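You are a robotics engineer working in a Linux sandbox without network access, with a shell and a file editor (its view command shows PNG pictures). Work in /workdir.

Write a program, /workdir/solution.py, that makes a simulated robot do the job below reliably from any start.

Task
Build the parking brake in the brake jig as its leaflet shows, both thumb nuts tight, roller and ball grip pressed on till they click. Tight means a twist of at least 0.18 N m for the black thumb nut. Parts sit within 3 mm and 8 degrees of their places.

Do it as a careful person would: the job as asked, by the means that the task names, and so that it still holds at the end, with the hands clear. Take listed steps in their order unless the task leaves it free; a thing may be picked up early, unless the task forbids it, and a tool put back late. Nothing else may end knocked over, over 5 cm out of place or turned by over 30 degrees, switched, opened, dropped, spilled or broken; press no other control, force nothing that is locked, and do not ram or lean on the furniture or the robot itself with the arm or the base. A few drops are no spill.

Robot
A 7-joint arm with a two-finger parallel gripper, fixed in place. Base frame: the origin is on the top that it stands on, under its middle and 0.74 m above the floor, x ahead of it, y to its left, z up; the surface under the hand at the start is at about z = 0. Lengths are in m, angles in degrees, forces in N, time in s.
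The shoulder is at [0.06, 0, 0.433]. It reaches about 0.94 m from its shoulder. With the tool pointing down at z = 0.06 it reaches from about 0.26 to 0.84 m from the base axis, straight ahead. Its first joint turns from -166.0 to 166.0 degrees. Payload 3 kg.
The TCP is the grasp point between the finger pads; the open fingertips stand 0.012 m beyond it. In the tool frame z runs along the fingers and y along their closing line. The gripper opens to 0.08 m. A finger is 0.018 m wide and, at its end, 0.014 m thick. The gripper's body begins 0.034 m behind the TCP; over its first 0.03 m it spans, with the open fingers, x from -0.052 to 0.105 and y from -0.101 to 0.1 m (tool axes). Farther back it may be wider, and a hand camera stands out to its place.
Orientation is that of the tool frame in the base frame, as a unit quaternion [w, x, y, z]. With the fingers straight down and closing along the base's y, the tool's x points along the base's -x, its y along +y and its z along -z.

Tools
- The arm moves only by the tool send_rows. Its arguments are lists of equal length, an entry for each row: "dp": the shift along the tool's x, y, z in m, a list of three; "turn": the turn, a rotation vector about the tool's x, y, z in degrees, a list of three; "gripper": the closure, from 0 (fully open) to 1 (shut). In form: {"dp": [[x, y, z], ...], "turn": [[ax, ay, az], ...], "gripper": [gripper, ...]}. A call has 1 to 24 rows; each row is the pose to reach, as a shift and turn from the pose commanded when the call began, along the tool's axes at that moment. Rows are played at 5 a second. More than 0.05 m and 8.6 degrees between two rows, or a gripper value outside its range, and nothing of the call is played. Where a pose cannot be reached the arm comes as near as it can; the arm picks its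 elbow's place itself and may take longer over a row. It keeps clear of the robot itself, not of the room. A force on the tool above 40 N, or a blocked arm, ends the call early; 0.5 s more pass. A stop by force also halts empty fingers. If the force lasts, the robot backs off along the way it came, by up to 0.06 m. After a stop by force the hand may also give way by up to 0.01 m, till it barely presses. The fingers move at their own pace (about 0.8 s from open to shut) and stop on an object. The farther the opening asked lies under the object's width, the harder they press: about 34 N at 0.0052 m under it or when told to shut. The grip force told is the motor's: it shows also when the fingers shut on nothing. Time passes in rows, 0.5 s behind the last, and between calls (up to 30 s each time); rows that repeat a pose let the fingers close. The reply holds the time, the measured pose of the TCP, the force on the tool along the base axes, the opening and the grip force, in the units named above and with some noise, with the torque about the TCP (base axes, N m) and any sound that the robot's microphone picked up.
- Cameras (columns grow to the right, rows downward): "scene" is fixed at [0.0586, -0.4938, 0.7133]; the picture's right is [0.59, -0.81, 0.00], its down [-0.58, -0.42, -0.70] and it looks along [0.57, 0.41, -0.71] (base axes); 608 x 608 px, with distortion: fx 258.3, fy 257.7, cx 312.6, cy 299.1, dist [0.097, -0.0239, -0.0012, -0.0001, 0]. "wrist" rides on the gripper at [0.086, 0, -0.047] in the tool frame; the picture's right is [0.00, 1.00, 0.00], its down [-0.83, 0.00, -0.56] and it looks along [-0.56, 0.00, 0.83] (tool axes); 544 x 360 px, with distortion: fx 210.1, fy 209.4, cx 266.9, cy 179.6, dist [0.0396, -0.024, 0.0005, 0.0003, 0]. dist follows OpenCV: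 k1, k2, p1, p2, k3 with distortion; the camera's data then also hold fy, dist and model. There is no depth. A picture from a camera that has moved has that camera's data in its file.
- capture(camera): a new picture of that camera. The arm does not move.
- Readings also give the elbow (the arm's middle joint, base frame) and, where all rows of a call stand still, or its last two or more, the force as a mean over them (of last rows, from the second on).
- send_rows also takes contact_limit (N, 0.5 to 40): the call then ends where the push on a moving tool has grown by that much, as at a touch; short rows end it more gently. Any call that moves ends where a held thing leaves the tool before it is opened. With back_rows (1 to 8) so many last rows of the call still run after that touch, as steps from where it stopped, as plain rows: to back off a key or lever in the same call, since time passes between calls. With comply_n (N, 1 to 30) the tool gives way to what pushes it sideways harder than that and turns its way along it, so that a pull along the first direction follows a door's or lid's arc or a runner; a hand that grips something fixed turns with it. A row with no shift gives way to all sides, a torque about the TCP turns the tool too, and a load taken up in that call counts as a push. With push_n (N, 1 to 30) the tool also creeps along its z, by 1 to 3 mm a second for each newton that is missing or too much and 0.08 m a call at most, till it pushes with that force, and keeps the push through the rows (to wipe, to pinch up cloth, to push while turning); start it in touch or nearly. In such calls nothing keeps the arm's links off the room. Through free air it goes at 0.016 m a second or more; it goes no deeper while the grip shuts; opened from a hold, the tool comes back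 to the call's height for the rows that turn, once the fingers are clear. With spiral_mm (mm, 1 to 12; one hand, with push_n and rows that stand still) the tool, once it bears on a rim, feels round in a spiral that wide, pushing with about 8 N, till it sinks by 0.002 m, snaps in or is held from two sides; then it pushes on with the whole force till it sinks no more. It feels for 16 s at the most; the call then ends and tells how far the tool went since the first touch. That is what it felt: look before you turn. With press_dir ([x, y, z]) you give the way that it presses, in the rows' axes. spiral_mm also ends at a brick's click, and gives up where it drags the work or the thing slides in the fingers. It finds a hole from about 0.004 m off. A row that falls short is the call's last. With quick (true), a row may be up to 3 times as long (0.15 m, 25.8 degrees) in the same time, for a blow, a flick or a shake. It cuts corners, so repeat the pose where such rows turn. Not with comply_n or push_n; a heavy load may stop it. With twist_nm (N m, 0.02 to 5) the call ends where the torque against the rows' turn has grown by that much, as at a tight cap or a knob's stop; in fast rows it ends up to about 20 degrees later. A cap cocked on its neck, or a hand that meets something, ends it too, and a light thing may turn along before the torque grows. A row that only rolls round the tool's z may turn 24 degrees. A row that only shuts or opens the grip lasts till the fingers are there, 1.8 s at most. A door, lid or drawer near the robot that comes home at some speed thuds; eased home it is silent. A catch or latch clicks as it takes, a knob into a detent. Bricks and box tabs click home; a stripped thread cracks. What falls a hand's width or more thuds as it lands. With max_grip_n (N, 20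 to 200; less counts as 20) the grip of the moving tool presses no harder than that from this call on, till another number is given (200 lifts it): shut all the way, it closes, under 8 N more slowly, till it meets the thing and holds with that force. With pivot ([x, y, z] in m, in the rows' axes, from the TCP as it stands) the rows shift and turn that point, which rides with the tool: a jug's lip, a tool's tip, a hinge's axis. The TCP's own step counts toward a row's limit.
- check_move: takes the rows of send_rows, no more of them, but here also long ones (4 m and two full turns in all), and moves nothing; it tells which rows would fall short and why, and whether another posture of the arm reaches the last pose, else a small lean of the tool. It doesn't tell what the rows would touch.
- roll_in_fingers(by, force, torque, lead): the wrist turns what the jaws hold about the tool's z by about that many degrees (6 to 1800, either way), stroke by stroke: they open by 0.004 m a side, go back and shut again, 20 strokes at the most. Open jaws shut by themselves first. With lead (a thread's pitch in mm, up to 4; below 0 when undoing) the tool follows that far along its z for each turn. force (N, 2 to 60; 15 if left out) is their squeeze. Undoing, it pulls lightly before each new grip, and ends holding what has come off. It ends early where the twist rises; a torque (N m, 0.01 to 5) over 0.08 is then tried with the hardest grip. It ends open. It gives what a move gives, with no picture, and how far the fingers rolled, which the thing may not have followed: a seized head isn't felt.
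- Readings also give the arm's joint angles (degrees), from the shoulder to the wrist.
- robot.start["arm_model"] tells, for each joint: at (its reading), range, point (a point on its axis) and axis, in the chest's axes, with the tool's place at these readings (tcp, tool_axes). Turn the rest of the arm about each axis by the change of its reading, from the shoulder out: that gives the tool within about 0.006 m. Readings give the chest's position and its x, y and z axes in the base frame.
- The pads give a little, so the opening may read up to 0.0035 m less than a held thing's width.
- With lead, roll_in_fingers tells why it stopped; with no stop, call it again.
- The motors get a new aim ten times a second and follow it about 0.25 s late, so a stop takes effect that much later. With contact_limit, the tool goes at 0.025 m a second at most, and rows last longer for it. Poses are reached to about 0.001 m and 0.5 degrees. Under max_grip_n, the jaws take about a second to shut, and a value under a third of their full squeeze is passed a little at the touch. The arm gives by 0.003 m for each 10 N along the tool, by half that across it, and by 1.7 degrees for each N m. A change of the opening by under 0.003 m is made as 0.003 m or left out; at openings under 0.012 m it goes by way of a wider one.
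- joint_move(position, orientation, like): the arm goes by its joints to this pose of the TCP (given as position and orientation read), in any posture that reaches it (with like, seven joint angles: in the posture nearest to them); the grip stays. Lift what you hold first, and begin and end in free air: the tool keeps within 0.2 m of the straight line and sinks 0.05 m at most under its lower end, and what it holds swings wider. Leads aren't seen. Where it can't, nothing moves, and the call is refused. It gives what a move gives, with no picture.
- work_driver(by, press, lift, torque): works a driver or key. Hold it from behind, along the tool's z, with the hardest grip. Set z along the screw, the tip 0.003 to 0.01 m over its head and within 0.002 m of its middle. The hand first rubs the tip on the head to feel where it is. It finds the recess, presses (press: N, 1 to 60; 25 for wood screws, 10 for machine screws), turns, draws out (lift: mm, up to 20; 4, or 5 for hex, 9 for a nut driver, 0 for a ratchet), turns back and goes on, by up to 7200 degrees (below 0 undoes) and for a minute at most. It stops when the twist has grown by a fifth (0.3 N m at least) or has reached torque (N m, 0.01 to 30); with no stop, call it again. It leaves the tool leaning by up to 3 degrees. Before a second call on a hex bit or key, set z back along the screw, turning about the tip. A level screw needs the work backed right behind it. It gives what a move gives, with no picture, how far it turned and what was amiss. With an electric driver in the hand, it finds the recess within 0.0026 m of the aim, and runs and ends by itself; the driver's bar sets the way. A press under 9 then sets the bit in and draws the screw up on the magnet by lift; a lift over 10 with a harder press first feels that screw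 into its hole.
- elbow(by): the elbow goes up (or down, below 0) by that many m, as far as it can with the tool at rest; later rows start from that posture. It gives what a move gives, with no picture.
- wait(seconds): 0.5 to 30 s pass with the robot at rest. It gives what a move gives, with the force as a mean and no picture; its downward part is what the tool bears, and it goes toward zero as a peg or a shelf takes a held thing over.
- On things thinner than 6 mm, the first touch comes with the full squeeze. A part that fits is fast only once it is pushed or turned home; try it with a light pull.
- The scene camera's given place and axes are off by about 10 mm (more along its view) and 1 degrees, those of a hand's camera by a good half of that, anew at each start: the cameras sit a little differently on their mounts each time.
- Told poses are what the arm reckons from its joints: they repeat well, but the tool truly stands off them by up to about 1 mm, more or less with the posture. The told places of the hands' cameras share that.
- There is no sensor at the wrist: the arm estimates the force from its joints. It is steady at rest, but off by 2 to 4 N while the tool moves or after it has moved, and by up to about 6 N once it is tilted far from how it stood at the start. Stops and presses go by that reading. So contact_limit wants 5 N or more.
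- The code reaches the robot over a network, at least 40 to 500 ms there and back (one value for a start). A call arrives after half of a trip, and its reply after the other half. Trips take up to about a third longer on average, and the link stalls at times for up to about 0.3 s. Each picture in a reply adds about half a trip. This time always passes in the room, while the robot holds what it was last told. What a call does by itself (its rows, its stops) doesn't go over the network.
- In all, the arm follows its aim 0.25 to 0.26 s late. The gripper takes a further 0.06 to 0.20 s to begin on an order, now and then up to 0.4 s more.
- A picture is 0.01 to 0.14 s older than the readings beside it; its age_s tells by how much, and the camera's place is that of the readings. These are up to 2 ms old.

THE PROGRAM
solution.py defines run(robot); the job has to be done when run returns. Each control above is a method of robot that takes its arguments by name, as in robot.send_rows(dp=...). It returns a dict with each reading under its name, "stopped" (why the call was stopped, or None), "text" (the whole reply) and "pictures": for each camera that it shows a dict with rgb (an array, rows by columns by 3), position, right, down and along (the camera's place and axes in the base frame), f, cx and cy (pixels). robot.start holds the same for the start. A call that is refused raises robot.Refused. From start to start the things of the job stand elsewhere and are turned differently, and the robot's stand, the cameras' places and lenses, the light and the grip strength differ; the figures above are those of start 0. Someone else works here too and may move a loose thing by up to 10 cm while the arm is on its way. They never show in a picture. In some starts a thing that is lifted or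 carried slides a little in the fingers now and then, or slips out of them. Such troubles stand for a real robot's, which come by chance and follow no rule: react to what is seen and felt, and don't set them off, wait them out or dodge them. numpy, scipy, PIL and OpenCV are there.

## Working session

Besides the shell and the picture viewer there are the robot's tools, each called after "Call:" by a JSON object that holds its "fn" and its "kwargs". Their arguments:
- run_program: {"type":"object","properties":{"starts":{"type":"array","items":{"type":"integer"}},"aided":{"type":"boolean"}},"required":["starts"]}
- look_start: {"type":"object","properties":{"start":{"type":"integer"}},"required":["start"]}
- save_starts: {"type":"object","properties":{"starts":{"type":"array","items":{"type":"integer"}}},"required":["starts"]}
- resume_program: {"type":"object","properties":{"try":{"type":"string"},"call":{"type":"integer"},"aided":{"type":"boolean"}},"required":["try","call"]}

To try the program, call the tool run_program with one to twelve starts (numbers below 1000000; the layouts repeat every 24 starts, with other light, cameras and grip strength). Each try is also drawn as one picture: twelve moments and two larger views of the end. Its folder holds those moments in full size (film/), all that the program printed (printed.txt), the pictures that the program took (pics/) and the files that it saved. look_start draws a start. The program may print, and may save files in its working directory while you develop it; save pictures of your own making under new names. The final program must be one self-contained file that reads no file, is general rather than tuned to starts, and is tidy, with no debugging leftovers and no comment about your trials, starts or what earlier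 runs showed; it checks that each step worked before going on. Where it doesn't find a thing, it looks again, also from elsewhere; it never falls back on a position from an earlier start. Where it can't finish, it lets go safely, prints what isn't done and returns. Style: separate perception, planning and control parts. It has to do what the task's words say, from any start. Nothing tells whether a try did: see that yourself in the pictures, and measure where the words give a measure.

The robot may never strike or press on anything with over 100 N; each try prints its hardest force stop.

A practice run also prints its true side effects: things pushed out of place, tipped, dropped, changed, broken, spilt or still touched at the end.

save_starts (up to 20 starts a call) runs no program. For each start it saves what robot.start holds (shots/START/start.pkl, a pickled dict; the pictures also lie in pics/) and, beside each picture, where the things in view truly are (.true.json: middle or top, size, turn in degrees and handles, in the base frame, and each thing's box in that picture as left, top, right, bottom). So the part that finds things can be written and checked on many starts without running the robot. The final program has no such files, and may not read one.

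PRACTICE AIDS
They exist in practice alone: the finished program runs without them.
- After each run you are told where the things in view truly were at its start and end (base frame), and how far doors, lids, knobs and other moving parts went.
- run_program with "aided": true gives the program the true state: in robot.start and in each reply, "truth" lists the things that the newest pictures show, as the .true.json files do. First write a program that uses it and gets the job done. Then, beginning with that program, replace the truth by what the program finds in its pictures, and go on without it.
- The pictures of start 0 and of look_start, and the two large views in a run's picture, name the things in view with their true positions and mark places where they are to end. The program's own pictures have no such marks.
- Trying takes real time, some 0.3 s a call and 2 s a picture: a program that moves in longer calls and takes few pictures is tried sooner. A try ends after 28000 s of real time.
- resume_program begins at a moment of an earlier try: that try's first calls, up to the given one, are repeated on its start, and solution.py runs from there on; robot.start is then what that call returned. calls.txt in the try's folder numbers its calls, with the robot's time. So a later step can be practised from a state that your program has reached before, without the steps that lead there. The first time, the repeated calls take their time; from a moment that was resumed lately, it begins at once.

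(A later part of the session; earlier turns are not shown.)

```bash
cd /workdir && cat src/c2_search.py src/c4_checks.py
```

```text
# ======================================================================================================================
# Perception: finding things
# ======================================================================================================================

FLAT_SLACK = (0.01, 0.01, 1e-6, 1e-6, 1e-6, 0.1)
# The heights at which a part can stand: the bench, the boards, the jig's plate, the boards' rails and pegs.
SHELVES = np.array([0, 10, 14, 18]) * MM


def near_things(things, point, reach):
    return [(body, frame) for body, frame in things
            if np.linalg.norm(apply(frame, body.centre) - point) < body.radius + reach]


def open_pixels(view, things):
    """A mask of the pixels that none of the solids (solid, pose) covers."""
    mask = np.ones(view.rgb.shape[:2], np.uint8)
    for solid, frame in things + [(solid, frame) for body, frame in view.hand for solid in body.solids]:
        corners = apply(frame, solid.surface(0) if solid.large else solid.corners)
        corners = corners[(corners - view.eye) @ view.pose[:3, 2] > 0.02]
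        if len(corners) > 2:
            hull = cv2.convexHull(np.round(view.project(corners)[0]).astype(np.int32))
            cv2.fillConvexPoly(mask, hull, 0)
            cv2.polylines(mask, [hull], True, 0, 2)
    return mask


class Evidence:
    """From 0 to 1: how well several views agree that points lie in something of one material."""

    def __init__(self, views, material, known=()):
        alike = [(solid, frame) for body, frame in known for solid in body.solids
                 if solid.material in (material, None) or body is LEAFLET]
        self.layers = [(view, np.dstack([np.log(0.1 + 0.9 * view.likeness(material)), np.ones(view.rgb.shape[:2])])
                        .astype(np.float32) * open_pixels(view, alike)[..., None]) for view in views]

    def __call__(self, points):
        total = np.zeros(points.shape[:-1] + (2,), np.float32)
        for view, layer in self.layers:
            pixels, shown = view.project(points)
            total += shown[..., None] * sample(layer, pixels)
        return np.exp(total[..., 0] / np.maximum(total[..., 1], 1)) * (total[..., 1] > min(2, len(self.layers)) - 0.5)


class Volume(Grid):
    """The evidence for a material in the cells round a place, and the room that known things take up there."""
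    HEIGHT = 0.085

    def __init__(self, views, material, known, middle, half, cell):
        super().__init__(np.r_[middle[:2] - half, -1.5 * cell], np.r_[middle[:2] + half, self.HEIGHT], cell)
        self.depth = self.points[..., 2].copy()
        for body, frame in known:
            for solid in body.solids:
                corners = (apply(frame, solid.corners) - self.low) / cell
                cells = tuple(slice(max(0, int(low) - 2), max(0, int(high) + 4))
                              for low, high in zip(corners.min(0), corners.max(0)))
                self.depth[cells] = np.minimum(self.depth[cells], solid.distance(apply(inverse(frame), self.points[cells])))
        self.evidence = Evidence(views, material)(self.points.reshape(self.shape[0], -1, 3)).reshape(self.shape)
        self.evidence[self.depth < 0] = -0.3
        self.tops = np.where(self.depth < cell, self.points[..., 2] - np.maximum(self.depth, 0), 0).max(2)

    def clearance(self, points):
        """How far sets of points are above what could bear them."""
        return (points[..., 2] - self.tops[self.cells(points)[:2]]).min(-1)

    def rays(self, views, count, steps=7):
        """For some pixels that show the material, points along their rays where the other views allow it."""
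        points, rays = self.points[(self.evidence > 0.55) & (self.depth > 1.5 * MM)], [np.zeros((0, steps, 3))]
        for view in views if len(points) else ():
            pixels, ranges = view.project(points)[0], np.linalg.norm(points - view.eye, axis=1)
            bins = np.floor(pixels / (1.3 * self.cell * view.focal / ranges.mean())) @ (1, 1e4)
            order = np.lexsort((ranges, bins))
            _, first, sizes = np.unique(bins[order], return_index=True, return_counts=True)
            rays.append(points[order[first[:, None] + (np.outer(sizes - 1, np.linspace(0, 1, steps)) + 0.5).astype(int)]])
        rays = np.concatenate(rays)
        return rays[np.random.default_rng(1).permutation(len(rays))[:count]]


def placed(points, centres, rotations):
    return centres[:, None] + points @ rotations.transpose(0, 2, 1)


def in_batches(function, *arrays, size=300):
    return np.concatenate([function(*(array[k:k + size] for array in arrays)) for k in range(0, len(arrays[0]), size)] or [[]])


def climb(rate, centres, rotations, spread, rounds, brood, origin=np.zeros(3), is_round=False, kept=6):
    """Better and better poses, bred from the best of those given; the best distinct ones with their rates. origin is
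    where the poses' origin lies from the centres."""
    random, marks = np.random.default_rng(1), np.eye(3)[2:] if is_round else np.eye(3)[::2]
    for count in range(rounds):
        rates = in_batches(rate, centres, rotations)
        traits = np.c_[centres / 0.01, (marks @ rotations.transpose(0, 2, 1)).reshape(len(rates), -1) / 0.5]
        best, rest = [], np.argsort(-rates)[:2000]
        while len(rest) and len(best) < max(kept, 40 * 0.7 ** count):
            best.append(rest[0])
            rest = rest[np.linalg.norm(traits[rest] - traits[rest[0]], axis=1) > 1]
        if count == rounds - 1:
            return [(rates[k], pose(centres[k] + rotations[k] @ origin, rotations[k])) for k in best]
        parents = np.resize(best, brood)
        steps = random.normal(size=(brood, 6)) * spread * 0.75 ** count
        steps[:len(best)] = 0
        centres = centres[parents] + steps[:, :3]
        rotations = Rotation.from_rotvec(steps[:, 3:]).as_matrix() @ rotations[parents]


def find_flat(kind, views, known, frame, xs, ys, yaws, tries=1500):
    """A thing that stands level in a region of the frame's plane, with its score."""
    def rate(centres, rotations):
        inside, outside = (evidence(placed(probes - kind.body.centre, centres, rotations)).mean(1)
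                           for probes in (kind.inside, kind.outside))
        return inside - outside

    evidence = Evidence(views, kind.material, known)
    x, y, yaw = np.random.default_rng(1).uniform(*np.transpose([xs, ys, yaws]), (tries, 3)).T
    rotations = frame[:3, :3] @ Rotation.from_rotvec(np.outer(yaw, EZ), degrees=True).as_matrix()
    centres = apply(frame, np.c_[x, y, 0 * x]) + rotations @ kind.body.centre
    return climb(rate, centres, rotations, (0.012, 0.012, 0, 0, 0, 0.08), 8, 300, -kind.body.centre)[0]


def find_seeds(kind, views, known, frame, xs, ys, count):
    """The likeliest places of a part in a region of the frame's plane."""
    cell = max(2 * MM, np.sqrt(np.ptp(xs) * np.ptp(ys) / 40000))
    grid = np.stack(np.meshgrid(np.arange(*xs, cell), np.arange(*ys, cell)), -1)
    points = np.stack([apply(frame, np.dstack([grid, np.full(grid.shape[:2], z * MM)])) for z in (5, 12, 20, 28, 36)])
    levels = Evidence(views, kind.material, known)(points.reshape(-1, grid.shape[1], 3)) ** 2
    size, seeds = min(kind.body.radius / 2.2, 0.014) / cell, []
    levels = np.stack([cv2.GaussianBlur(level, (0, 0), size) - 0.7 * cv2.GaussianBlur(level, (0, 0), 3 * size)
                       for level in levels.reshape(points.shape[:3])])
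    levels[:, STAND.distance(points[0] * (1, 1, 0) + 0.09 * EZ) < 0] = 0
    while len(seeds) < count and levels.max() > 0.06:
        seeds.append(points[np.unravel_index(levels.argmax(), levels.shape)])
        levels[:, np.linalg.norm(points[0, ..., :2] - seeds[-1][:2], axis=2) < 0.8 * kind.body.radius + 0.006] = 0
    return seeds


def best_views(views, known, point, count):
    """Views that show the point from close by and from directions well apart."""
    around = point + 0.012 * np.array([EX, -EX, EY, -EY, EZ])
    large = [(body, frame) for body, frame in known if body in (STAND, FIXTURES, LEAFLET)]
    rest, chosen = [view for view in views if view.sees(around, large).all()], []
    while rest and len(chosen) < count:
        chosen.append(min(rest, key=lambda view: np.linalg.norm(view.eye - point) * (
            1 + ramp(angle_between(point - view.eye, view.pose[:3, 2]), 30, 60)
            + sum(ramp(angle_between(view.eye - point, other.eye - point), 25, 0) for other in chosen))))
        rest.remove(chosen[-1])
    return chosen


class Sighting:
    """A part's pose fitted to the edges. Its worth is mostly the fit's share, and a little its being a usual pose."""

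    def __init__(self, kind, frame, views, known, level=False):
        centre = apply(frame, kind.body.centre)
        if level:
            frame = nudged(frame, np.r_[0, 0, 0, np.radians(turn_vector(align(frame[:3, 2], EZ)))], centre)
        fit = Fit([(kind.body, frame)], views, near_things(known, centre, 0.1),
                  (0.005,) * 3 + ((1e-6, 1e-6, 0.2) if level else (0.2,) * 3), most=200)
        sunk = -apply(fit.pose, kind.body.corners)[:, 2].min()
        drop = min(SHELVES + sunk, key=abs)
        self.pose = shifted(fit.pose, drop * EZ) if level and abs(drop) < 1.7 * MM else fit.pose
        self.worth = fit.share * min(1, fit.shown) * ramp(sunk, 8 * MM, 2 * MM) * (1.07 if level else 1)
        self.level = level


def better(*sightings):
    return max(filter(None, sightings), key=lambda sighting: sighting.rank, default=None)


def settle(kind, frame, views, known):
    """A free fit of a part and, if it lies nearly level, a level one. A round part's slight tilt can't be told."""
    free = Sighting(kind, frame, views, known)
    tilt = angle_between(free.pose[:3, 2], EZ)
    level = [Sighting(kind, free.pose, views, known, True)] if tilt * kind.body.radius < 0.5 else []
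    return level if kind.round and tilt < 14 else [free] + level


class PoseSearch:
    """Finds the pose of a part round a seed: first one that lies within what the views show of its colour and covers
    that, then one that fits the edges as well."""

    def __init__(self, kind, views, known, seed):
        self.kind, self.known, self.seed, self.random = kind, known, seed, np.random.default_rng(1)
        self.views, radius = best_views(views, known, seed, 5), kind.body.radius
        self.volume = Volume(self.views, kind.material, near_things(known, seed, 2 * radius + 0.02), seed,
                             1.8 * radius + 0.008, np.clip(radius / 18, 1.2 * MM, 2.2 * MM))
        self.rays = self.volume.rays(self.views, 200)

    def fill(self, centres, rotations):
        kind, volume = self.kind, self.volume
        inside, skin = (placed(probes - kind.body.centre, centres, rotations) for probes in (kind.inside, kind.skin))
        lean = np.abs(np.arccos(np.clip(rotations[:, 2, 2], -1, 1)) - np.arccos(kind.rest[2, 2]))
        return (volume.evidence[volume.cells(inside)].mean(1) - 0.1 * ramp(volume.clearance(skin), 1 * MM, 8 * MM)
                - 0.06 * ramp(lean, 0, 0.8))

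    def rate(self, centres, rotations):
        local = (self.rays.reshape(-1, 3) - centres[:, None]).astype(np.float32) @ rotations.astype(np.float32)
        misses = self.kind.distances[self.kind.grid.cells(local + self.kind.body.centre.astype(np.float32))]
        cover = ramp(misses.reshape(len(centres), len(self.rays), -1).min(2), 3 * MM, 0).mean(1)
        return (self.fill(centres, rotations) + cover) / 2

    def rough_poses(self, leans, tries):
        """Good poses with their rates, bred from ones that lean from the part's rest by about so many radians."""
        kind, volume, random = self.kind, self.volume, self.random
        odds = np.maximum(volume.evidence, 0.01) ** 4 * (np.linalg.norm(volume.points - self.seed, axis=-1) < 0.02)
        anchors = volume.points.reshape(-1, 3)[random.choice(odds.size, tries, p=odds.ravel() / odds.sum())]
        spins = Rotation.from_rotvec(np.outer(random.uniform(0, 2 * np.pi, tries), EZ))
        tilts = Rotation.from_rotvec(random.normal(size=(tries, 3)) * np.resize(leans, tries)[:, None])
        rotations = (spins * tilts).as_matrix() @ kind.rest
        starts = kind.inside[random.integers(len(kind.inside), size=tries)] - kind.body.centre
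        centres = anchors - np.einsum('nij,nj->ni', rotations, starts)
        kept = np.argsort(-in_batches(self.fill, centres, rotations))[:tries // 8]
        swing = min(0.25, 0.004 / kind.body.radius + 0.06)
        spread = (0.003,) * 3 + (min(swing, max(leans)),) * 2 + (swing,)
        return climb(self.rate, centres[kept], rotations[kept], spread, 9, tries // 30, -kind.body.centre, kind.round)

    def judged(self, frame):
        sightings = settle(self.kind, frame, self.views[:4], self.known)
        for sighting in sightings:
            where = apply(sighting.pose, self.kind.body.centre)[None], sighting.pose[None, :3, :3]
            sighting.score = sighting.worth * self.fill(*where)[0]
            sighting.merit = sighting.worth * max(0, self.rate(*where)[0]) ** 2
            sighting.rank = sighting.score + sighting.merit
        return sightings

    def best(self, *guesses):
        """The best sighting, or None. Poses that are likely already can be given as guesses."""
        if len(self.views) < 2 or len(self.rays) < 20:
            return None
        found = self.rough_poses([0], 6000)[:2] + self.rough_poses([0.1, 0.3, 1.5], 24000)
        good = [frame for rate, frame in found if rate >= max(rate for rate, _ in found) - 0.12]
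        sightings = [sighting for frame in good + list(guesses) for sighting in self.judged(frame)]
        for _ in range(6):
            best = max(sightings, key=lambda sighting: sighting.merit)
            step = self.random.normal(size=6) * ((1.5 * MM,) * 3 + (min(0.2, 0.003 / self.kind.body.radius + 0.06),) * 3)
            if best.worth > 0.1:
                sightings += self.judged(nudged(best.pose, step, apply(best.pose, self.kind.body.centre)))
        return max(sightings, key=lambda sighting: sighting.merit)

    def confirm(self, frame):
        """The sighting of a part that is likely to be in this pose still, or None."""
        if len(self.views) < 2 or len(self.rays) < 20:
            return None
        sighting = max(self.judged(frame), key=lambda sighting: sighting.merit)
        unmoved = apart(sighting.pose, frame)[0] < 2 * MM
        if unmoved and sighting.score > 0.45 and sighting.merit > 0.35:
            return sighting
        best = self.best(frame)
        return sighting if unmoved and sighting.level and 1.5 * sighting.merit > best.merit else best


# ======================================================================================================================
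# Perception: checks on things that are known already
# ======================================================================================================================

def has_gone(part, views, known):
    """Whether the views show the part's place, and nothing of its colour there."""
    points, shares = apply(part.pose, part.kind.inside), []
    for view in views:
        shown = view.sees(points, known)
        if shown.mean() > 0.6 and np.linalg.norm(view.eye - part.centre) < 0.36:
            shares.append(view.likeness(part.kind.material, view.project(points[shown])[0][None]).mean())
    return bool(shares) and max(shares) < 0.2


def bore_signs(frame, views, known):
    """For the roller's foot and its top: how much darker the end's middle is than its rim, or None if it isn't seen."""
    circle, signs = np.array([turn(EZ, angle) @ EX for angle in range(0, 360, 15)]), []
    for height, outward in ((0, -frame[:3, 2]), (ROLLER.corners[:, 2].max(), frame[:3, 2])):
        middle, rim = (apply(frame, np.vstack([circle * r * MM + height * EZ for r in radii])) for radii in ((1, 2.5), (7.2, 8.6)))
        seen = [view for view in views if angle_between(view.eye - middle[0], outward) < 56
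                and np.linalg.norm(view.eye - middle[0]) < 0.26 and view.sees(middle, known).all()]
        greys = [[np.median(sample(view.image.mean(2), view.project(points)[0][None])) + 2 for points in (rim, middle)]
                 for view in seen]
        signs.append(max(np.log(light / dark) for light, dark in greys) if greys else None)
    return signs


def bare_bench(views, jig):
    """Points in front of the jig round which the views show nothing but the bench."""
    cell = 0.01
    grid = np.stack(np.meshgrid(np.arange(-0.55, 0.5, cell), np.arange(-0.42, -0.07, cell)), -1)
    points = apply(jig, np.dstack([grid, np.zeros(grid.shape[:2])])) * (1, 1, 0)
    bare = np.pad(Evidence(views, 'bench')(points) > 0.5, 1).astype(np.uint8)
    room = cv2.distanceTransform(bare, cv2.DIST_L2, 3)[1:-1, 1:-1] * cell
    return points[(room > 0.035) & (grid[..., 1] > -0.33)]


def register(view, things, others):
    """Corrects a view's pose by things that stand fast, the arm's reckoning being a little off. Gives the motion from
    where things are to where the arm reckons them."""
    motion = Fit([(thing.body, thing.pose) for thing in things], [view], others,
                 (1.5 * MM, 1.5 * MM, 0.8 * MM, 0.005, 0.005, 0.015), play=0.01 * MM).motion
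    view.pose = inverse(motion) @ view.pose
    return motion


def seen_in_place(body, frame, views, others, play, yaws=(0,)):
    """The pose of a part that lies level and may have shifted by about play, or turned by one of the yaws."""
    fits = [Fit([(body, frame @ flat_pose(0, 0, 0, yaw))], views, others,
                (play, play, 1e-6, 1e-6, 1e-6, play / 0.04), play=0.2 * MM) for yaw in yaws]
    return max(fits, key=lambda fit: fit.share * (1.08 if fit is fits[0] else 1)).pose


def sits_at(kind, goal, views, others):
    """Whether the views show a part at its goal. A round one is on its pin or not at all: only its height is open."""
    slack = (0.05 * MM, 0.05 * MM, 3 * MM, 1e-4, 1e-4, 1e-4) if kind.round else (5 * MM,) * 3 + (0.2,) * 3
    fit = Fit([(kind.body, goal)], views, others, slack, play=0.2 * MM)
    distance, angle = apart(fit.pose, goal)
    return fit.share * min(1, 2 * fit.shown) > 0.21 and distance < 2.8 * MM and angle < 6


def follow_assembly(world, views, others, disturbed):
    """Notes where the built parts sit now. The mount and its two arms have some play; the others ride on them."""
    seats = world.filled_seats()
    for seat, offset in [(seat, inverse(seat.pose) @ seat.part.pose) for seat in seats]:
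        part = seat.part
        part.pose = seat.pose @ offset
        if part.name in ('mount', 'lever', 'shoe arm'):
            rest = [(thing.body, thing.pose) for thing in world.assembly() if thing is not part] + others
            yaws = (0, -3, 3, 6, 9) if disturbed and part.name == 'mount' and len(seats) < 6 else (0,)
            part.pose = seen_in_place(part.body, part.pose, views, rest, (1 if disturbed else 0.4) * MM, yaws)


def seen_in_hand(kind, view, held_at):
    """The fit of a part between the fingers, and whether it has swung far. One view can't tell a slide along the
    fingers from one across them; it is taken for the first, as the part's weight pulls that way."""
    def best(slides, swings, slack, axes):
        starts = [view.tool @ nudged(held_at, np.r_[0, 0, slide * MM, 0, swing, 0], 0.003 * EZ)
                  for slide in slides for swing in swings]
        return max((Fit([(kind.body, start)], [view], (), slack, axes=view.tool[:3, :3] @ axes,
                        centre=apply(view.tool, 0.003 * EZ), play=0.01 * MM) for start in starts), key=lambda fit: fit.share)

    def outdoes(fit, other):
        ways = np.array([turn(EZ, angle)[:2, 0] for angle in range(0, 360, 15)]).T
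        extents = [(view.project(apply(frame, kind.body.corners))[0] @ ways).max(0) for frame in (fit.pose, other.pose)]
        return fit.share > 1.15 * other.share + 0.02 and np.abs(extents[0] - extents[1]).max() > 3

    tight = (0.1 * MM, 0.5 * MM, 1.5 * MM) + (0.1 * kind.body.radius,) * 3
    stayed, slid = (best(slides, [0], tight, np.eye(3)) for slides in ([0], (-3, -1.5, 1.5, 3, 6, 9)))
    swung = best((-2, 0, 2, 5), (-0.25, -0.08, 0.08, 0.25), (0.3 * MM, 1 * MM, 3 * MM, 0.02, 0.08, 0.02), turn(EY, 34))
    straight = slid if outdoes(slid, stayed) else stayed
    far = apart(swung.pose, straight.pose)[1] > 8
    return (swung, far) if outdoes(swung, straight) and (far or not kind.round) else (straight, False)
```

```bash
cd /workdir && cat src/a_geometry.py src/c1_views.py
```

```text
"""Builds the parking brake in the brake jig, as its leaflet shows.

Lengths are in metres (shapes are written in millimetres), angles in degrees, and poses are 4 x 4 matrices.
The file has these parts: geometry, shapes, perception, planning, control and the job itself.
"""
import itertools
from collections import Counter
from functools import cached_property

import cv2
import numpy as np
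from scipy.sparse.csgraph import dijkstra
from scipy.spatial import ConvexHull, cKDTree
from scipy.spatial.transform import Rotation

MM = 1e-3
EX, EY, EZ = np.eye(3)


class Trouble(Exception):
    """A step did not go as planned."""


class Refusal(Trouble):
    """The robot did not make a move."""


# ======================================================================================================================
# Geometry
# ======================================================================================================================

def unit(v):
    v = np.asarray(v, float)
    return v / np.maximum(np.linalg.norm(v, axis=-1, keepdims=True), 1e-12)


def turn(axis, degrees):
    return Rotation.from_rotvec(np.radians(degrees) * unit(axis)).as_matrix()


def turn_vector(rotation):
    return Rotation.from_matrix(rotation).as_rotvec(degrees=True)


def degrees_of(cosine):
    return np.degrees(np.arccos(np.clip(cosine, -1, 1)))


def angle_between(a, b):
    return degrees_of(np.dot(unit(a), unit(b)))


def align(a, b):
    """The smallest rotation that takes direction a to direction b."""
    axis = np.cross(a, b)
    if np.linalg.norm(axis) < 1e-9:
        axis = np.cross(a, EX if abs(unit(a)[0]) < 0.9 else EY)
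    return turn(axis, angle_between(a, b))


def pose(position=(0, 0, 0), rotation=np.eye(3)):
    result = np.eye(4)
    result[:3, :3], result[:3, 3] = rotation, position
    return result


def poses(positions, rotations):
    result = np.tile(np.eye(4), (len(positions), 1, 1))
    result[:, :3, :3], result[:, :3, 3] = rotations, positions
    return result


def flat_pose(x, y, z, yaw=0.0):
    return pose((x, y, z), turn(EZ, yaw))


def yaw_of(frame):
    return np.degrees(np.arctan2(frame[1, 0], frame[0, 0]))


def inverse(frame):
    return pose(-frame[:3, :3].T @ frame[:3, 3], frame[:3, :3].T)


def apply(frame, points):
    return np.asarray(points) @ frame[:3, :3].T + frame[:3, 3]


def shifted(frames, by):
    frames = np.array(frames, float)
    frames[..., :3, 3] += by
    return frames


def nudged(frame, step, centre):
    """The frame after a shift step[:3] and a turn step[3:] (radians) about centre."""
    rotation = Rotation.from_rotvec(step[3:]).as_matrix()
    return pose(centre + step[:3] + rotation @ (frame[:3, 3] - centre), rotation @ frame[:3, :3])


def blend(a, b, share):
    rotation = Rotation.from_rotvec(turn_vector(b[:3, :3] @ a[:3, :3].T) * share, degrees=True).as_matrix()
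    return pose(a[:3, 3] + share * (b[:3, 3] - a[:3, 3]), rotation @ a[:3, :3])


def apart(a, b):
    """Distance and angle between two poses."""
    return np.linalg.norm(a[:3, 3] - b[:3, 3]), np.linalg.norm(turn_vector(b[:3, :3] @ a[:3, :3].T))


class Grid:
    """Cubic cells that fill a box."""

    def __init__(self, low, high, cell):
        self.low, self.cell = low.astype(np.float32), np.float32(cell)
        self.points = np.stack(np.meshgrid(*[np.arange(a, b, cell) for a, b in zip(low, high)], indexing='ij'), -1)
        self.shape = self.points.shape[:3]

    def cells(self, points):
        """Indices of the cells nearest to the points."""
        return tuple(np.clip(((points[..., k] - self.low[k]) / self.cell + 0.5).astype(np.int32), 0, self.shape[k] - 1)
                     for k in range(3))


class Solid:
    """A convex solid, the hull of some points (mm). A bore only lends its rims to the outline of its body."""

    def __init__(self, points, material, bore=False):
        hull = ConvexHull(np.asarray(points, float) * MM)
        self.material, self.bore = material, bore
        self.corners = hull.points[hull.vertices]
        self.planes = np.unique(np.round(hull.equations, 7), axis=0)
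        self.triangles = hull.points[hull.simplices]
        self.centre = (self.corners.min(0) + self.corners.max(0)) / 2
        self.radius = np.linalg.norm(self.corners - self.centre, axis=1).max()
        self.large = self.radius > 0.1
        face, side = np.nonzero(hull.neighbors > np.arange(len(hull.neighbors))[:, None])
        normals = np.stack([hull.equations[face, :3], hull.equations[hull.neighbors[face, side], :3]], 1)
        ends = np.stack([self.triangles[face, (side + 1) % 3], self.triangles[face, (side + 2) % 3]], 1)
        bent = np.sum(normals[:, 0] * normals[:, 1], 1) < 0.99999
        self.edge_ends, self.edge_normals = ends[bent], normals[bent]

    def distance(self, points):
        """Negative inside; outside, never more than the true distance."""
        flat = np.reshape(points, (-1, 3))
        return (self.planes[:, :3] @ flat.T + self.planes[:, 3:]).max(0).reshape(np.shape(points)[:-1])

    def blocks(self, points, rays):
        """Which of the rays from the points pass through the solid."""
        outside = points @ self.planes[:, :3].T + self.planes[:, 3] + 0.1 * MM
        rate = rays @ self.planes[:, :3].T
        cross = -outside / np.where(np.abs(rate) < 1e-12, 1e-12, rate)
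        return np.maximum(np.where(rate < 0, cross, 0).max(1), 0) < np.where(rate >= 0, cross, 1).min(1)

    def surface(self, spacing):
        """Points all over the solid, about spacing apart; of a large solid, along its edges only."""
        if self.large:
            spacing = self.radius / 25
            return np.vstack([np.linspace(a, b, 2 + int(np.linalg.norm(b - a) / spacing)) for a, b in self.edge_ends])
        points = [self.corners]
        for a, b, c in self.triangles:
            steps = int(np.ceil(max(np.linalg.norm(b - a), np.linalg.norm(c - a), np.linalg.norm(c - b)) / spacing))
            i, j = np.triu_indices(steps + 1)
            points.append(a + np.outer(i, b - a) / steps + np.outer(j - i, c - a) / steps)
        points = np.vstack(points)
        return points[np.unique(np.floor(points / spacing), axis=0, return_index=True)[1]]


def ring(x, y, z, radius):
    sides = 16 if radius < 2.5 or radius > 30 else 24 if radius < 7 else 36
    angles = np.arange(sides) * 2 * np.pi / sides
    radius *= 1 + (np.pi / sides) ** 2 / 3
    return np.c_[x + radius * np.cos(angles), y + radius * np.sin(angles), np.full(sides, z)]


def slab(discs, bottom, top, material):
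    """An upright plate whose outline is the hull of discs (x, y, radius)."""
    return Solid(np.vstack([ring(x, y, z, radius) for x, y, radius in discs for z in (bottom, top)]), material)


def pin(x, y, radius, bottom, top, material, taper=0.0, tip=0.0, bevel=0.0):
    """An upright cylinder whose radius shrinks by taper over the last tip of its length; its foot may be bevelled."""
    rings = [(bottom, radius - bevel), (bottom + bevel, radius), (top - tip, radius), (top, radius - taper)]
    return Solid(np.vstack([ring(x, y, z, r) for z, r in rings]), material)


def bore(x, y, radius, bottom, top, material):
    return Solid(np.vstack([ring(x, y, z, radius) for z in (bottom, top)]), material, bore=True)


def box(xs, ys, zs, material=None):
    return Solid(list(itertools.product(xs, ys, zs)), material)


def sphere(z, radius, material):
    angles = np.radians(np.arange(-84, 85, 12))
    rings = [ring(0, 0, z + radius * np.sin(a), radius * np.cos(a) * 1.002) for a in angles]
    return Solid(np.vstack(rings), material)


class Body:
    """A rigid thing made of solids, with samples of its edges (for sight) and of its surface (for clearance). The
    steep faces of a shiny one mirror the bench, and so don't show."""

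    def __init__(self, solids, edge_step=1.2 * MM, surface_step=2.5 * MM, shiny=False):
        self.solids, self.shiny = [solid for solid in solids if not solid.bore], shiny
        self.corners = np.vstack([solid.corners for solid in self.solids])
        self.centre = (self.corners.min(0) + self.corners.max(0)) / 2
        self.radius = np.linalg.norm(self.corners - self.centre, axis=1).max()
        self.solid_centres = np.array([solid.centre for solid in self.solids])
        self.solid_radii = np.array([solid.radius for solid in self.solids])
        self.surface = np.vstack([solid.surface(surface_step) for solid in self.solids])
        samples = [self._edge_samples(solid, edge_step) for solid in solids]
        self.edge_points, self.edge_tangents, self.edge_normals, self.edge_lengths = map(np.concatenate, zip(*samples))
        self.edge_solid = np.concatenate([np.full(len(s[0]), k) for k, s in enumerate(samples)])
        self.edge_is_rim = np.array([solid.bore for solid in solids])[self.edge_solid]
        self.edge_material = np.array([solid.material or '' for solid in solids])[self.edge_solid]
        self.edge_is_sharp = np.sum(self.edge_normals[:, 0] * self.edge_normals[:, 1], 1) < 0.65

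    def _edge_samples(self, solid, step):
        along = solid.edge_ends[:, 1] - solid.edge_ends[:, 0]
        lengths = np.linalg.norm(along, axis=1)
        counts = np.maximum(1, np.round(lengths / step)).astype(int)
        edge = np.repeat(np.arange(len(counts)), counts)
        share = (np.concatenate([np.arange(n) for n in counts]) + 0.5) / counts[edge]
        points, normals = solid.edge_ends[edge, 0] + share[:, None] * along[edge], solid.edge_normals[edge]
        keep = np.ones(len(points), bool)
        if solid.bore:
            keep = np.abs(normals[:, :, 2]).max(1) > 0.99
        else:
            lean = 0.05 * MM * unit(normals[:, 0] - normals[:, 1])
            for other in self.solids:
                if other is not solid:
                    covered = [other.distance(points + sign * lean) < 0 for sign in (1, -1)]
                    keep &= ~(covered[0] | covered[1]) if other.material == solid.material else ~(
                        covered[0] & covered[1])
        return points[keep], unit(along)[edge][keep], normals[keep], (lengths / counts)[edge][keep]

    def distance(self, points):
        return np.min([solid.distance(points) for solid in self.solids], axis=0)

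    def may_block(self, points, eye):
        rays = eye - points
        share = np.clip(np.sum((self.centre - points) * rays, 1) / np.sum(rays * rays, 1), 0, 1)
        return np.linalg.norm(points + share[:, None] * rays - self.centre, axis=1).min() < self.radius

    def blocks(self, points, eye):
        """Which of the points the body hides from the eye."""
        rays = eye - points
        offsets = self.solid_centres[:, None] - points
        share = np.clip(np.sum(offsets * rays, 2) / np.sum(rays * rays, 1), 0, 1)
        near = np.linalg.norm(share[..., None] * rays - offsets, axis=2) < self.solid_radii[:, None]
        hidden = np.zeros(len(points), bool)
        for solid, rows in zip(self.solids, near):
            if rows.any():
                hidden[rows] |= solid.blocks(points[rows], rays[rows])
        return hidden

    def outline(self, eye, up, most):
        """Every so-manieth of the edge samples that show from the eye, which of them lie on the silhouette, the way
        out across them, and the stride."""
        facing = np.einsum('nij,nj->ni', self.edge_normals, eye - self.edge_points) > 0
        cap_shows = np.any(facing & (np.abs(self.edge_normals[:, :, 2]) > 0.99), axis=1)
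        dull = self.shiny & facing & (self.edge_normals @ up < 0.4) & (np.abs(self.edge_tangents @ up) < 0.7)[:, None]
        facing &= ~dull
        contour = (facing[:, 0] != facing[:, 1]) & ~self.edge_is_rim
        index = np.flatnonzero(np.where(self.edge_is_rim, cap_shows, contour | (facing.all(1) & self.edge_is_sharp)))
        stride = 1 + len(index) // most
        index = index[::stride]
        index = index[~self.blocks(self.edge_points[index], eye)]
        points, contour, dull, rim = self.edge_points[index], contour[index], dull[index], self.edge_is_rim[index]
        outward = np.sum(self.edge_normals[index] * (dull | ~dull.any(1, keepdims=True))[..., None], 1)
        outward[rim] *= (-1, -1, 0)
        across = unit(np.cross(points - eye, self.edge_tangents[index]))
        beside = points + 1 * MM * across * np.sign(np.sum(across * outward, 1))[:, None]
        if len(self.solids) > 1 and self.radius < 0.1:
            contour &= dull.any(1) | ~self.blocks(2 * beside - eye, eye)
        return index, contour, outward, stride


# ======================================================================================================================
# Perception: pictures, colours and edges
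# ======================================================================================================================

def ramp(value, none, full):
    return np.clip((value - none) / (full - none), 0, 1)


def bench_colour(rgb):
    """The colour of the blue-grey bench, against which all other colours are judged."""
    pixels = cv2.GaussianBlur(rgb.astype(np.float32), (0, 0), 1.5)[::2, ::2].reshape(-1, 3) + 4
    blueness = np.log(pixels[:, 2] / pixels[:, 0])
    plain = (np.abs(np.log(pixels[:, 1] ** 2 / (pixels[:, 0] * pixels[:, 2]))) < 0.25) & (pixels[:, 1] > 35)
    counts, edges = np.histogram(blueness[plain], 120, (-0.3, 0.9))
    counts = np.convolve(counts, np.ones(5), 'same')
    bluest = np.flatnonzero(counts > 0.25 * counts.max())[-1]
    peak = edges[max(0, bluest - 8) + counts[max(0, bluest - 8):].argmax()]
    return np.median(pixels[plain & (np.abs(blueness - peak) < 0.04)], 0)


# How much a pixel looks like each material, from its blueness, greenness and lightness (logarithms; bench = 0).
MATERIALS = {
    'bench': lambda b, g, v: ramp(np.abs(b), 0.16, 0.08) * ramp(np.abs(g), 0.12, 0.06),
    'wood': lambda b, g, v: ramp(np.abs(b + 0.7), 0.3, 0.16) * ramp(np.abs(g - 0.05), 0.14, 0.08),
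    'green': lambda b, g, v: ramp(g, 0.07, 0.15) * ramp(np.abs(b + 0.13), 0.4, 0.25),
    'blue': lambda b, g, v: ramp(b, 0.15, 0.4) * ramp(g, 0.25, 0.1),
    'red': lambda b, g, v: ramp(g - 0.1 * b, -0.03, -0.15) * ramp(b, -0.4, -0.7),
    'orange': lambda b, g, v: ramp(b, -0.9, -1.2) * ramp(g - 0.1 * b, -0.15, -0.03),
    'black': lambda b, g, v: ramp(np.abs(b + 0.25) - 0.4 * ramp(v, -0.8, -1.7), 0.24, 0.13)
    * ramp(g - 0.2 * ramp(v, -1.6, -2.6), 0.13, 0.06) * ramp(v, 0.3, -0.2),
    'grey': lambda b, g, v: ramp(np.abs(b + 0.29), 0.23, 0.13) * ramp(np.abs(g), 0.12, 0.06) * ramp(v, -1.1, -0.7)}


def told_pose(picture):
    axes = Rotation.from_matrix(np.c_[picture['right'], picture['down'], picture['along']]).as_matrix()
    return pose(picture['position'], axes)


class View:
    """One picture with its camera. camera is the told camera's pose in the tool, and mounting the true one's in that."""

    def __init__(self, picture, bench, mounting=np.eye(4), camera=CAMERA):
        self.rgb, self.bench, self.told = picture['rgb'], bench, told_pose(picture)
        self.pose, self.tool = self.told @ mounting, self.told @ inverse(camera)
        self.focal = np.array([picture['f'], picture['fy']])
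        self.centre = np.array([picture['cx'], picture['cy']]) - 0.5
        self.distortion = np.array(picture['dist'], float)
        self.image = cv2.GaussianBlur(self.rgb.astype(np.float32), (0, 0), 0.6)
        self.hand = []
        self._likeness = {}

    @property
    def eye(self):
        return self.pose[:3, 3]

    def likeness(self, material, pixels=None):
        """From 0 to 1: how much the picture, or a grid of its pixels, looks like the material."""
        if material not in self._likeness:
            logs = np.log((self.image + 4) / self.bench.astype(np.float32))
            blueness, greenness = logs[..., 2] - logs[..., 0], logs[..., 1] - (logs[..., 0] + logs[..., 2]) / 2
            self._likeness[material] = (255 * MATERIALS[material](blueness, greenness, logs.mean(2))).astype(np.uint8)
        return (self._likeness[material] if pixels is None else sample(self._likeness[material], pixels)) / np.float32(255)

    def project(self, points):
        """Pixels of points, and which of them lie inside the picture."""
        local = apply(inverse(self.pose), points)
        flat = local[..., :2] / np.maximum(local[..., 2:], 5 * MM)
        x, y = flat[..., 0], flat[..., 1]
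        k1, k2, p1, p2, k3 = self.distortion
        r2 = np.minimum(x * x + y * y, 3.0)
        bent = flat * (1 + r2 * (k1 + r2 * (k2 + r2 * k3)))[..., None]
        bent += np.stack([2 * p1 * x * y + p2 * (r2 + 2 * x * x), p1 * (r2 + 2 * y * y) + 2 * p2 * x * y], -1)
        pixels = bent * self.focal + self.centre
        size = np.array(self.rgb.shape[1::-1])
        return pixels, (local[..., 2] > 0.02) & np.all((pixels > 3) & (pixels < size - 4), -1)

    def pixel_rates(self, points):
        """How the pixels of points move with them (n x 2 x 3)."""
        local = apply(inverse(self.pose), points)
        rates = self.pose[:3, :2].T[None] - (local[:, :2] / local[:, 2:])[:, :, None] * self.pose[:3, 2]
        return rates * (self.focal / local[:, 2:])[:, :, None]

    def sees(self, points, others=()):
        """Which points lie in the picture and are hidden neither by the fingers nor by the other things."""
        shown = self.project(points)[1]
        for body, frame in itertools.chain(self.hand, others):
            back = inverse(frame)
            if shown.any() and body.may_block(apply(back, points), apply(back, self.eye)):
                shown[shown] = ~body.blocks(apply(back, points[shown]), apply(back, self.eye))
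        return shown


def sample(image, pixels):
    """Image values at a grid of pixels."""
    return cv2.remap(image, pixels.astype(np.float32), None, cv2.INTER_LINEAR, borderMode=cv2.BORDER_REPLICATE)


class Outline:
    """The edges that a body shows in one view, to be matched with the picture's edges."""

    def __init__(self, view, body, frame, others=(), most=400):
        index, contour, outward, stride = body.outline(apply(inverse(frame), view.eye), frame[2, :3], most)
        shown = view.sees(apply(frame, body.edge_points[index]), others)
        self.shown = body.edge_lengths[index] @ shown / body.edge_lengths[index].sum()
        self.view, self.contour, self.outward, index = view, contour[shown], outward[shown], index[shown]
        self.points, self.tangents = body.edge_points[index], body.edge_tangents[index]
        self.materials, self.rim = body.edge_material[index], body.edge_is_rim[index]
        self.lengths = body.edge_lengths[index] * stride

    def match(self, frame, reach):
        """Per sample: its place, its pixel rate across the edge, the offset to the edge seen, a weight, its length."""
        if not len(self.points):
            return np.zeros((0, 3)), np.zeros((0, 3)), np.zeros(0), np.zeros(0), np.zeros(0)
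        view, points = self.view, apply(frame, self.points)
        pixels, rates = view.project(points)[0], view.pixel_rates(points)
        along = np.einsum('nij,nj->ni', rates, self.tangents @ frame[:3, :3].T)
        lengths, along = np.linalg.norm(along, axis=1) * self.lengths, unit(along)
        across = np.c_[along[:, 1], -along[:, 0]]
        across *= np.where(np.einsum('ni,nij,nj->n', across, rates, self.outward @ frame[:3, :3].T) < 0, -1, 1)[:, None]
        steps = np.arange(-np.ceil(5 * reach) - 4, np.ceil(5 * reach) + 7) * 0.5
        grid = pixels[:, None] + steps[:, None] * across[:, None]
        colours = sample(view.image, grid + 0.6 * along[:, None]) + sample(view.image, grid - 0.6 * along[:, None])
        contrast = np.linalg.norm(colours[:, 2:] - colours[:, :-2], axis=2)[:, 2:-4] * (50 / view.bench[1])
        likeness = np.zeros(grid.shape[:2], np.float32)
        for material in set(self.materials):
            rows = self.materials == material
            likeness[rows] = view.likeness(material, grid[rows])
        inside, outside, steps = likeness[:, :-8], likeness[:, 8:], steps[3:-5]
        fits = np.where(self.contour[:, None], inside * (1 - 0.7 * outside), 0.35 * np.maximum(inside, outside)) + 0.02
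        before, middle, after = contrast[:, :-2], contrast[:, 1:-1], contrast[:, 2:]
        strength = ((middle > before) & (middle >= after)) * fits[:, 1:-1] * middle ** 2 / (middle ** 2 + 7 ** 2)
        best = np.arange(len(points)), (strength * np.exp(-0.5 * (steps[1:-1] / reach) ** 2)).argmax(1)
        bend = np.minimum(before[best] - 2 * middle[best] + after[best], -1e-6)
        offsets = steps[1:-1][best[1]] + np.clip(0.25 * (before[best] - after[best]) / bend, -0.3, 0.3)
        weights = lengths * strength[best] / (1 + (offsets / (0.8 * reach)) ** 2)
        return points, np.einsum('ni,nij->nj', across, rates), offsets, weights, lengths


def motion_rates(points, rates, centre):
    """How the samples' offsets change with a shift of their body and its turn about centre."""
    return np.c_[rates, np.cross(points - centre, rates)]


class Fit:
    """The rigid motion that lays the edges of a group of (body, pose) on the pictures' edges.

    slack tells how far the group may shift along the axes and turn about them (m, radians), and play how far each
    view may be off sideways. Outlines may also swell by a fraction of a pixel, so that a thing's apparent size doesn't
    count for more than it can. share is the part of the edges that the pictures bear out, and shown the number
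    of whole outlines that this rests on."""

    def __init__(self, group, views, others=(), slack=(0.01,) * 3 + (0.4,) * 3, reaches=(3, 2, 2, 1.5, 1, 1),
                 axes=np.eye(3), centre=None, play=0.7 * MM, most=300):
        self.group, self.views, self.others, self.most = group, views, list(others), most
        self.centre = apply(group[0][1], group[0][0].centre) if centre is None else centre
        basis = np.eye(7 + 2 * len(views))
        basis[:3, :3] = basis[3:6, 3:6] = axes
        self.stiffness = basis @ np.diag(1 / np.square([*slack, 0.15] + [play, play] * len(views))) @ basis.T
        self.motion, self.moved, self.outlines, self.drawn_at = np.eye(4), np.zeros(len(basis)), [], None
        for reach in reaches:
            self._step(reach)
        self.pose = self.motion @ group[0][1]
        sums = sum((np.array([weights.sum(), lengths @ np.where(outline.contour, 1, 0.35), outline.shown / len(group)])
                    for _, outline, (*_, weights, lengths) in self._matches(1.2)), np.zeros(3))
        self.share, self.shown = sums[0] / max(sums[1], 1e-9), sums[2]

    def _matches(self, reach):
        now = self.motion @ pose(self.centre)
        if self.drawn_at is None or apart(now, self.drawn_at)[0] > 2 * MM or apart(now, self.drawn_at)[1] > 2:
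            things, self.drawn_at = [(body, self.motion @ frame) for body, frame in self.group], now
            self.outlines = [[Outline(view, *thing, things[:k] + things[k + 1:] + self.others, self.most)
                              for k, thing in enumerate(things)] for view in self.views]
        for k, view in enumerate(self.views):
            own = slice(7 + 2 * k, 9 + 2 * k)
            motion = shifted(self.motion, view.pose[:3, :2] @ self.moved[own])
            for outline, (_, frame) in zip(self.outlines[k], self.group):
                yield own, outline, outline.match(motion @ frame, reach)

    def _step(self, reach):
        centre = apply(self.motion, self.centre)
        normal, pull = self.stiffness.copy(), -self.stiffness @ self.moved
        for own, outline, (points, rates, offsets, weights, _) in self._matches(reach):
            jacobian = np.zeros((len(points), len(pull)))
            jacobian[:, :7] = np.c_[motion_rates(points, rates, centre), outline.contour | outline.rim]
            jacobian[:, own] = rates @ outline.view.pose[:3, :2]
            normal += jacobian.T @ (jacobian * weights[:, None]) / reach
            pull += jacobian.T @ (weights * (offsets - jacobian[:, 6] * self.moved[6])) / reach
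        step = np.linalg.solve(normal, pull)
        self.motion, self.moved = nudged(self.motion, step[:6], centre), self.moved + step


def calibrate(views, jig, mounting, reaches, seen_at=()):
    """The jig's pose and the true seat of the hand camera (as a change of its told pose), from views of the jig.
    seen_at may tell roughly where each view by itself puts the jig."""
    count, moved = len(views), np.zeros(12 + 6 * len(views))
    jig = flat_pose(*jig[:2, 3], 0, yaw_of(jig))
    for k, frame in enumerate(seen_at):
        moved[12 + 6 * k:15 + 6 * k] = jig[:3, 3] - frame[:3, 3]
    for reach in reaches:
        play = np.array([0.3 * MM] * 3 + [0.0005] * 3) * (1 if reach < 1.6 else 3 * reach)
        slack = np.r_[[0.008] * 3, [0.02] * 3, 0.02, 0.02, 0.15 * MM, 0.0005, 0.0005, 0.2, np.tile(play, count)]
        normal, pull = np.diag(slack ** -2), -moved * slack ** -2
        for k, view in enumerate(views):
            own = slice(12 + 6 * k, 18 + 6 * k)
            view.pose = nudged(view.told @ mounting, moved[own], jig[:3, 3])
            points, rates, offsets, weights, _ = Outline(view, JIG, jig).match(jig, reach)
            jacobian = np.zeros((len(points), len(moved)))
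            jacobian[:, :6] = -motion_rates(points, rates, view.eye) @ np.kron(np.eye(2), view.pose[:3, :3])
            jacobian[:, 6:12] = motion_rates(points, rates, jig[:3, 3])
            jacobian[:, own] = -jacobian[:, 6:12]
            normal += jacobian.T @ (jacobian * weights[:, None])
            pull += jacobian.T @ (weights * offsets)
        step = np.linalg.solve(normal, pull)
        moved += step
        mounting, jig = mounting @ nudged(np.eye(4), step[:6], np.zeros(3)), nudged(jig, step[6:12], jig[:3, 3])
    for view in views:
        view.pose = view.told @ mounting
    return jig, mounting
```

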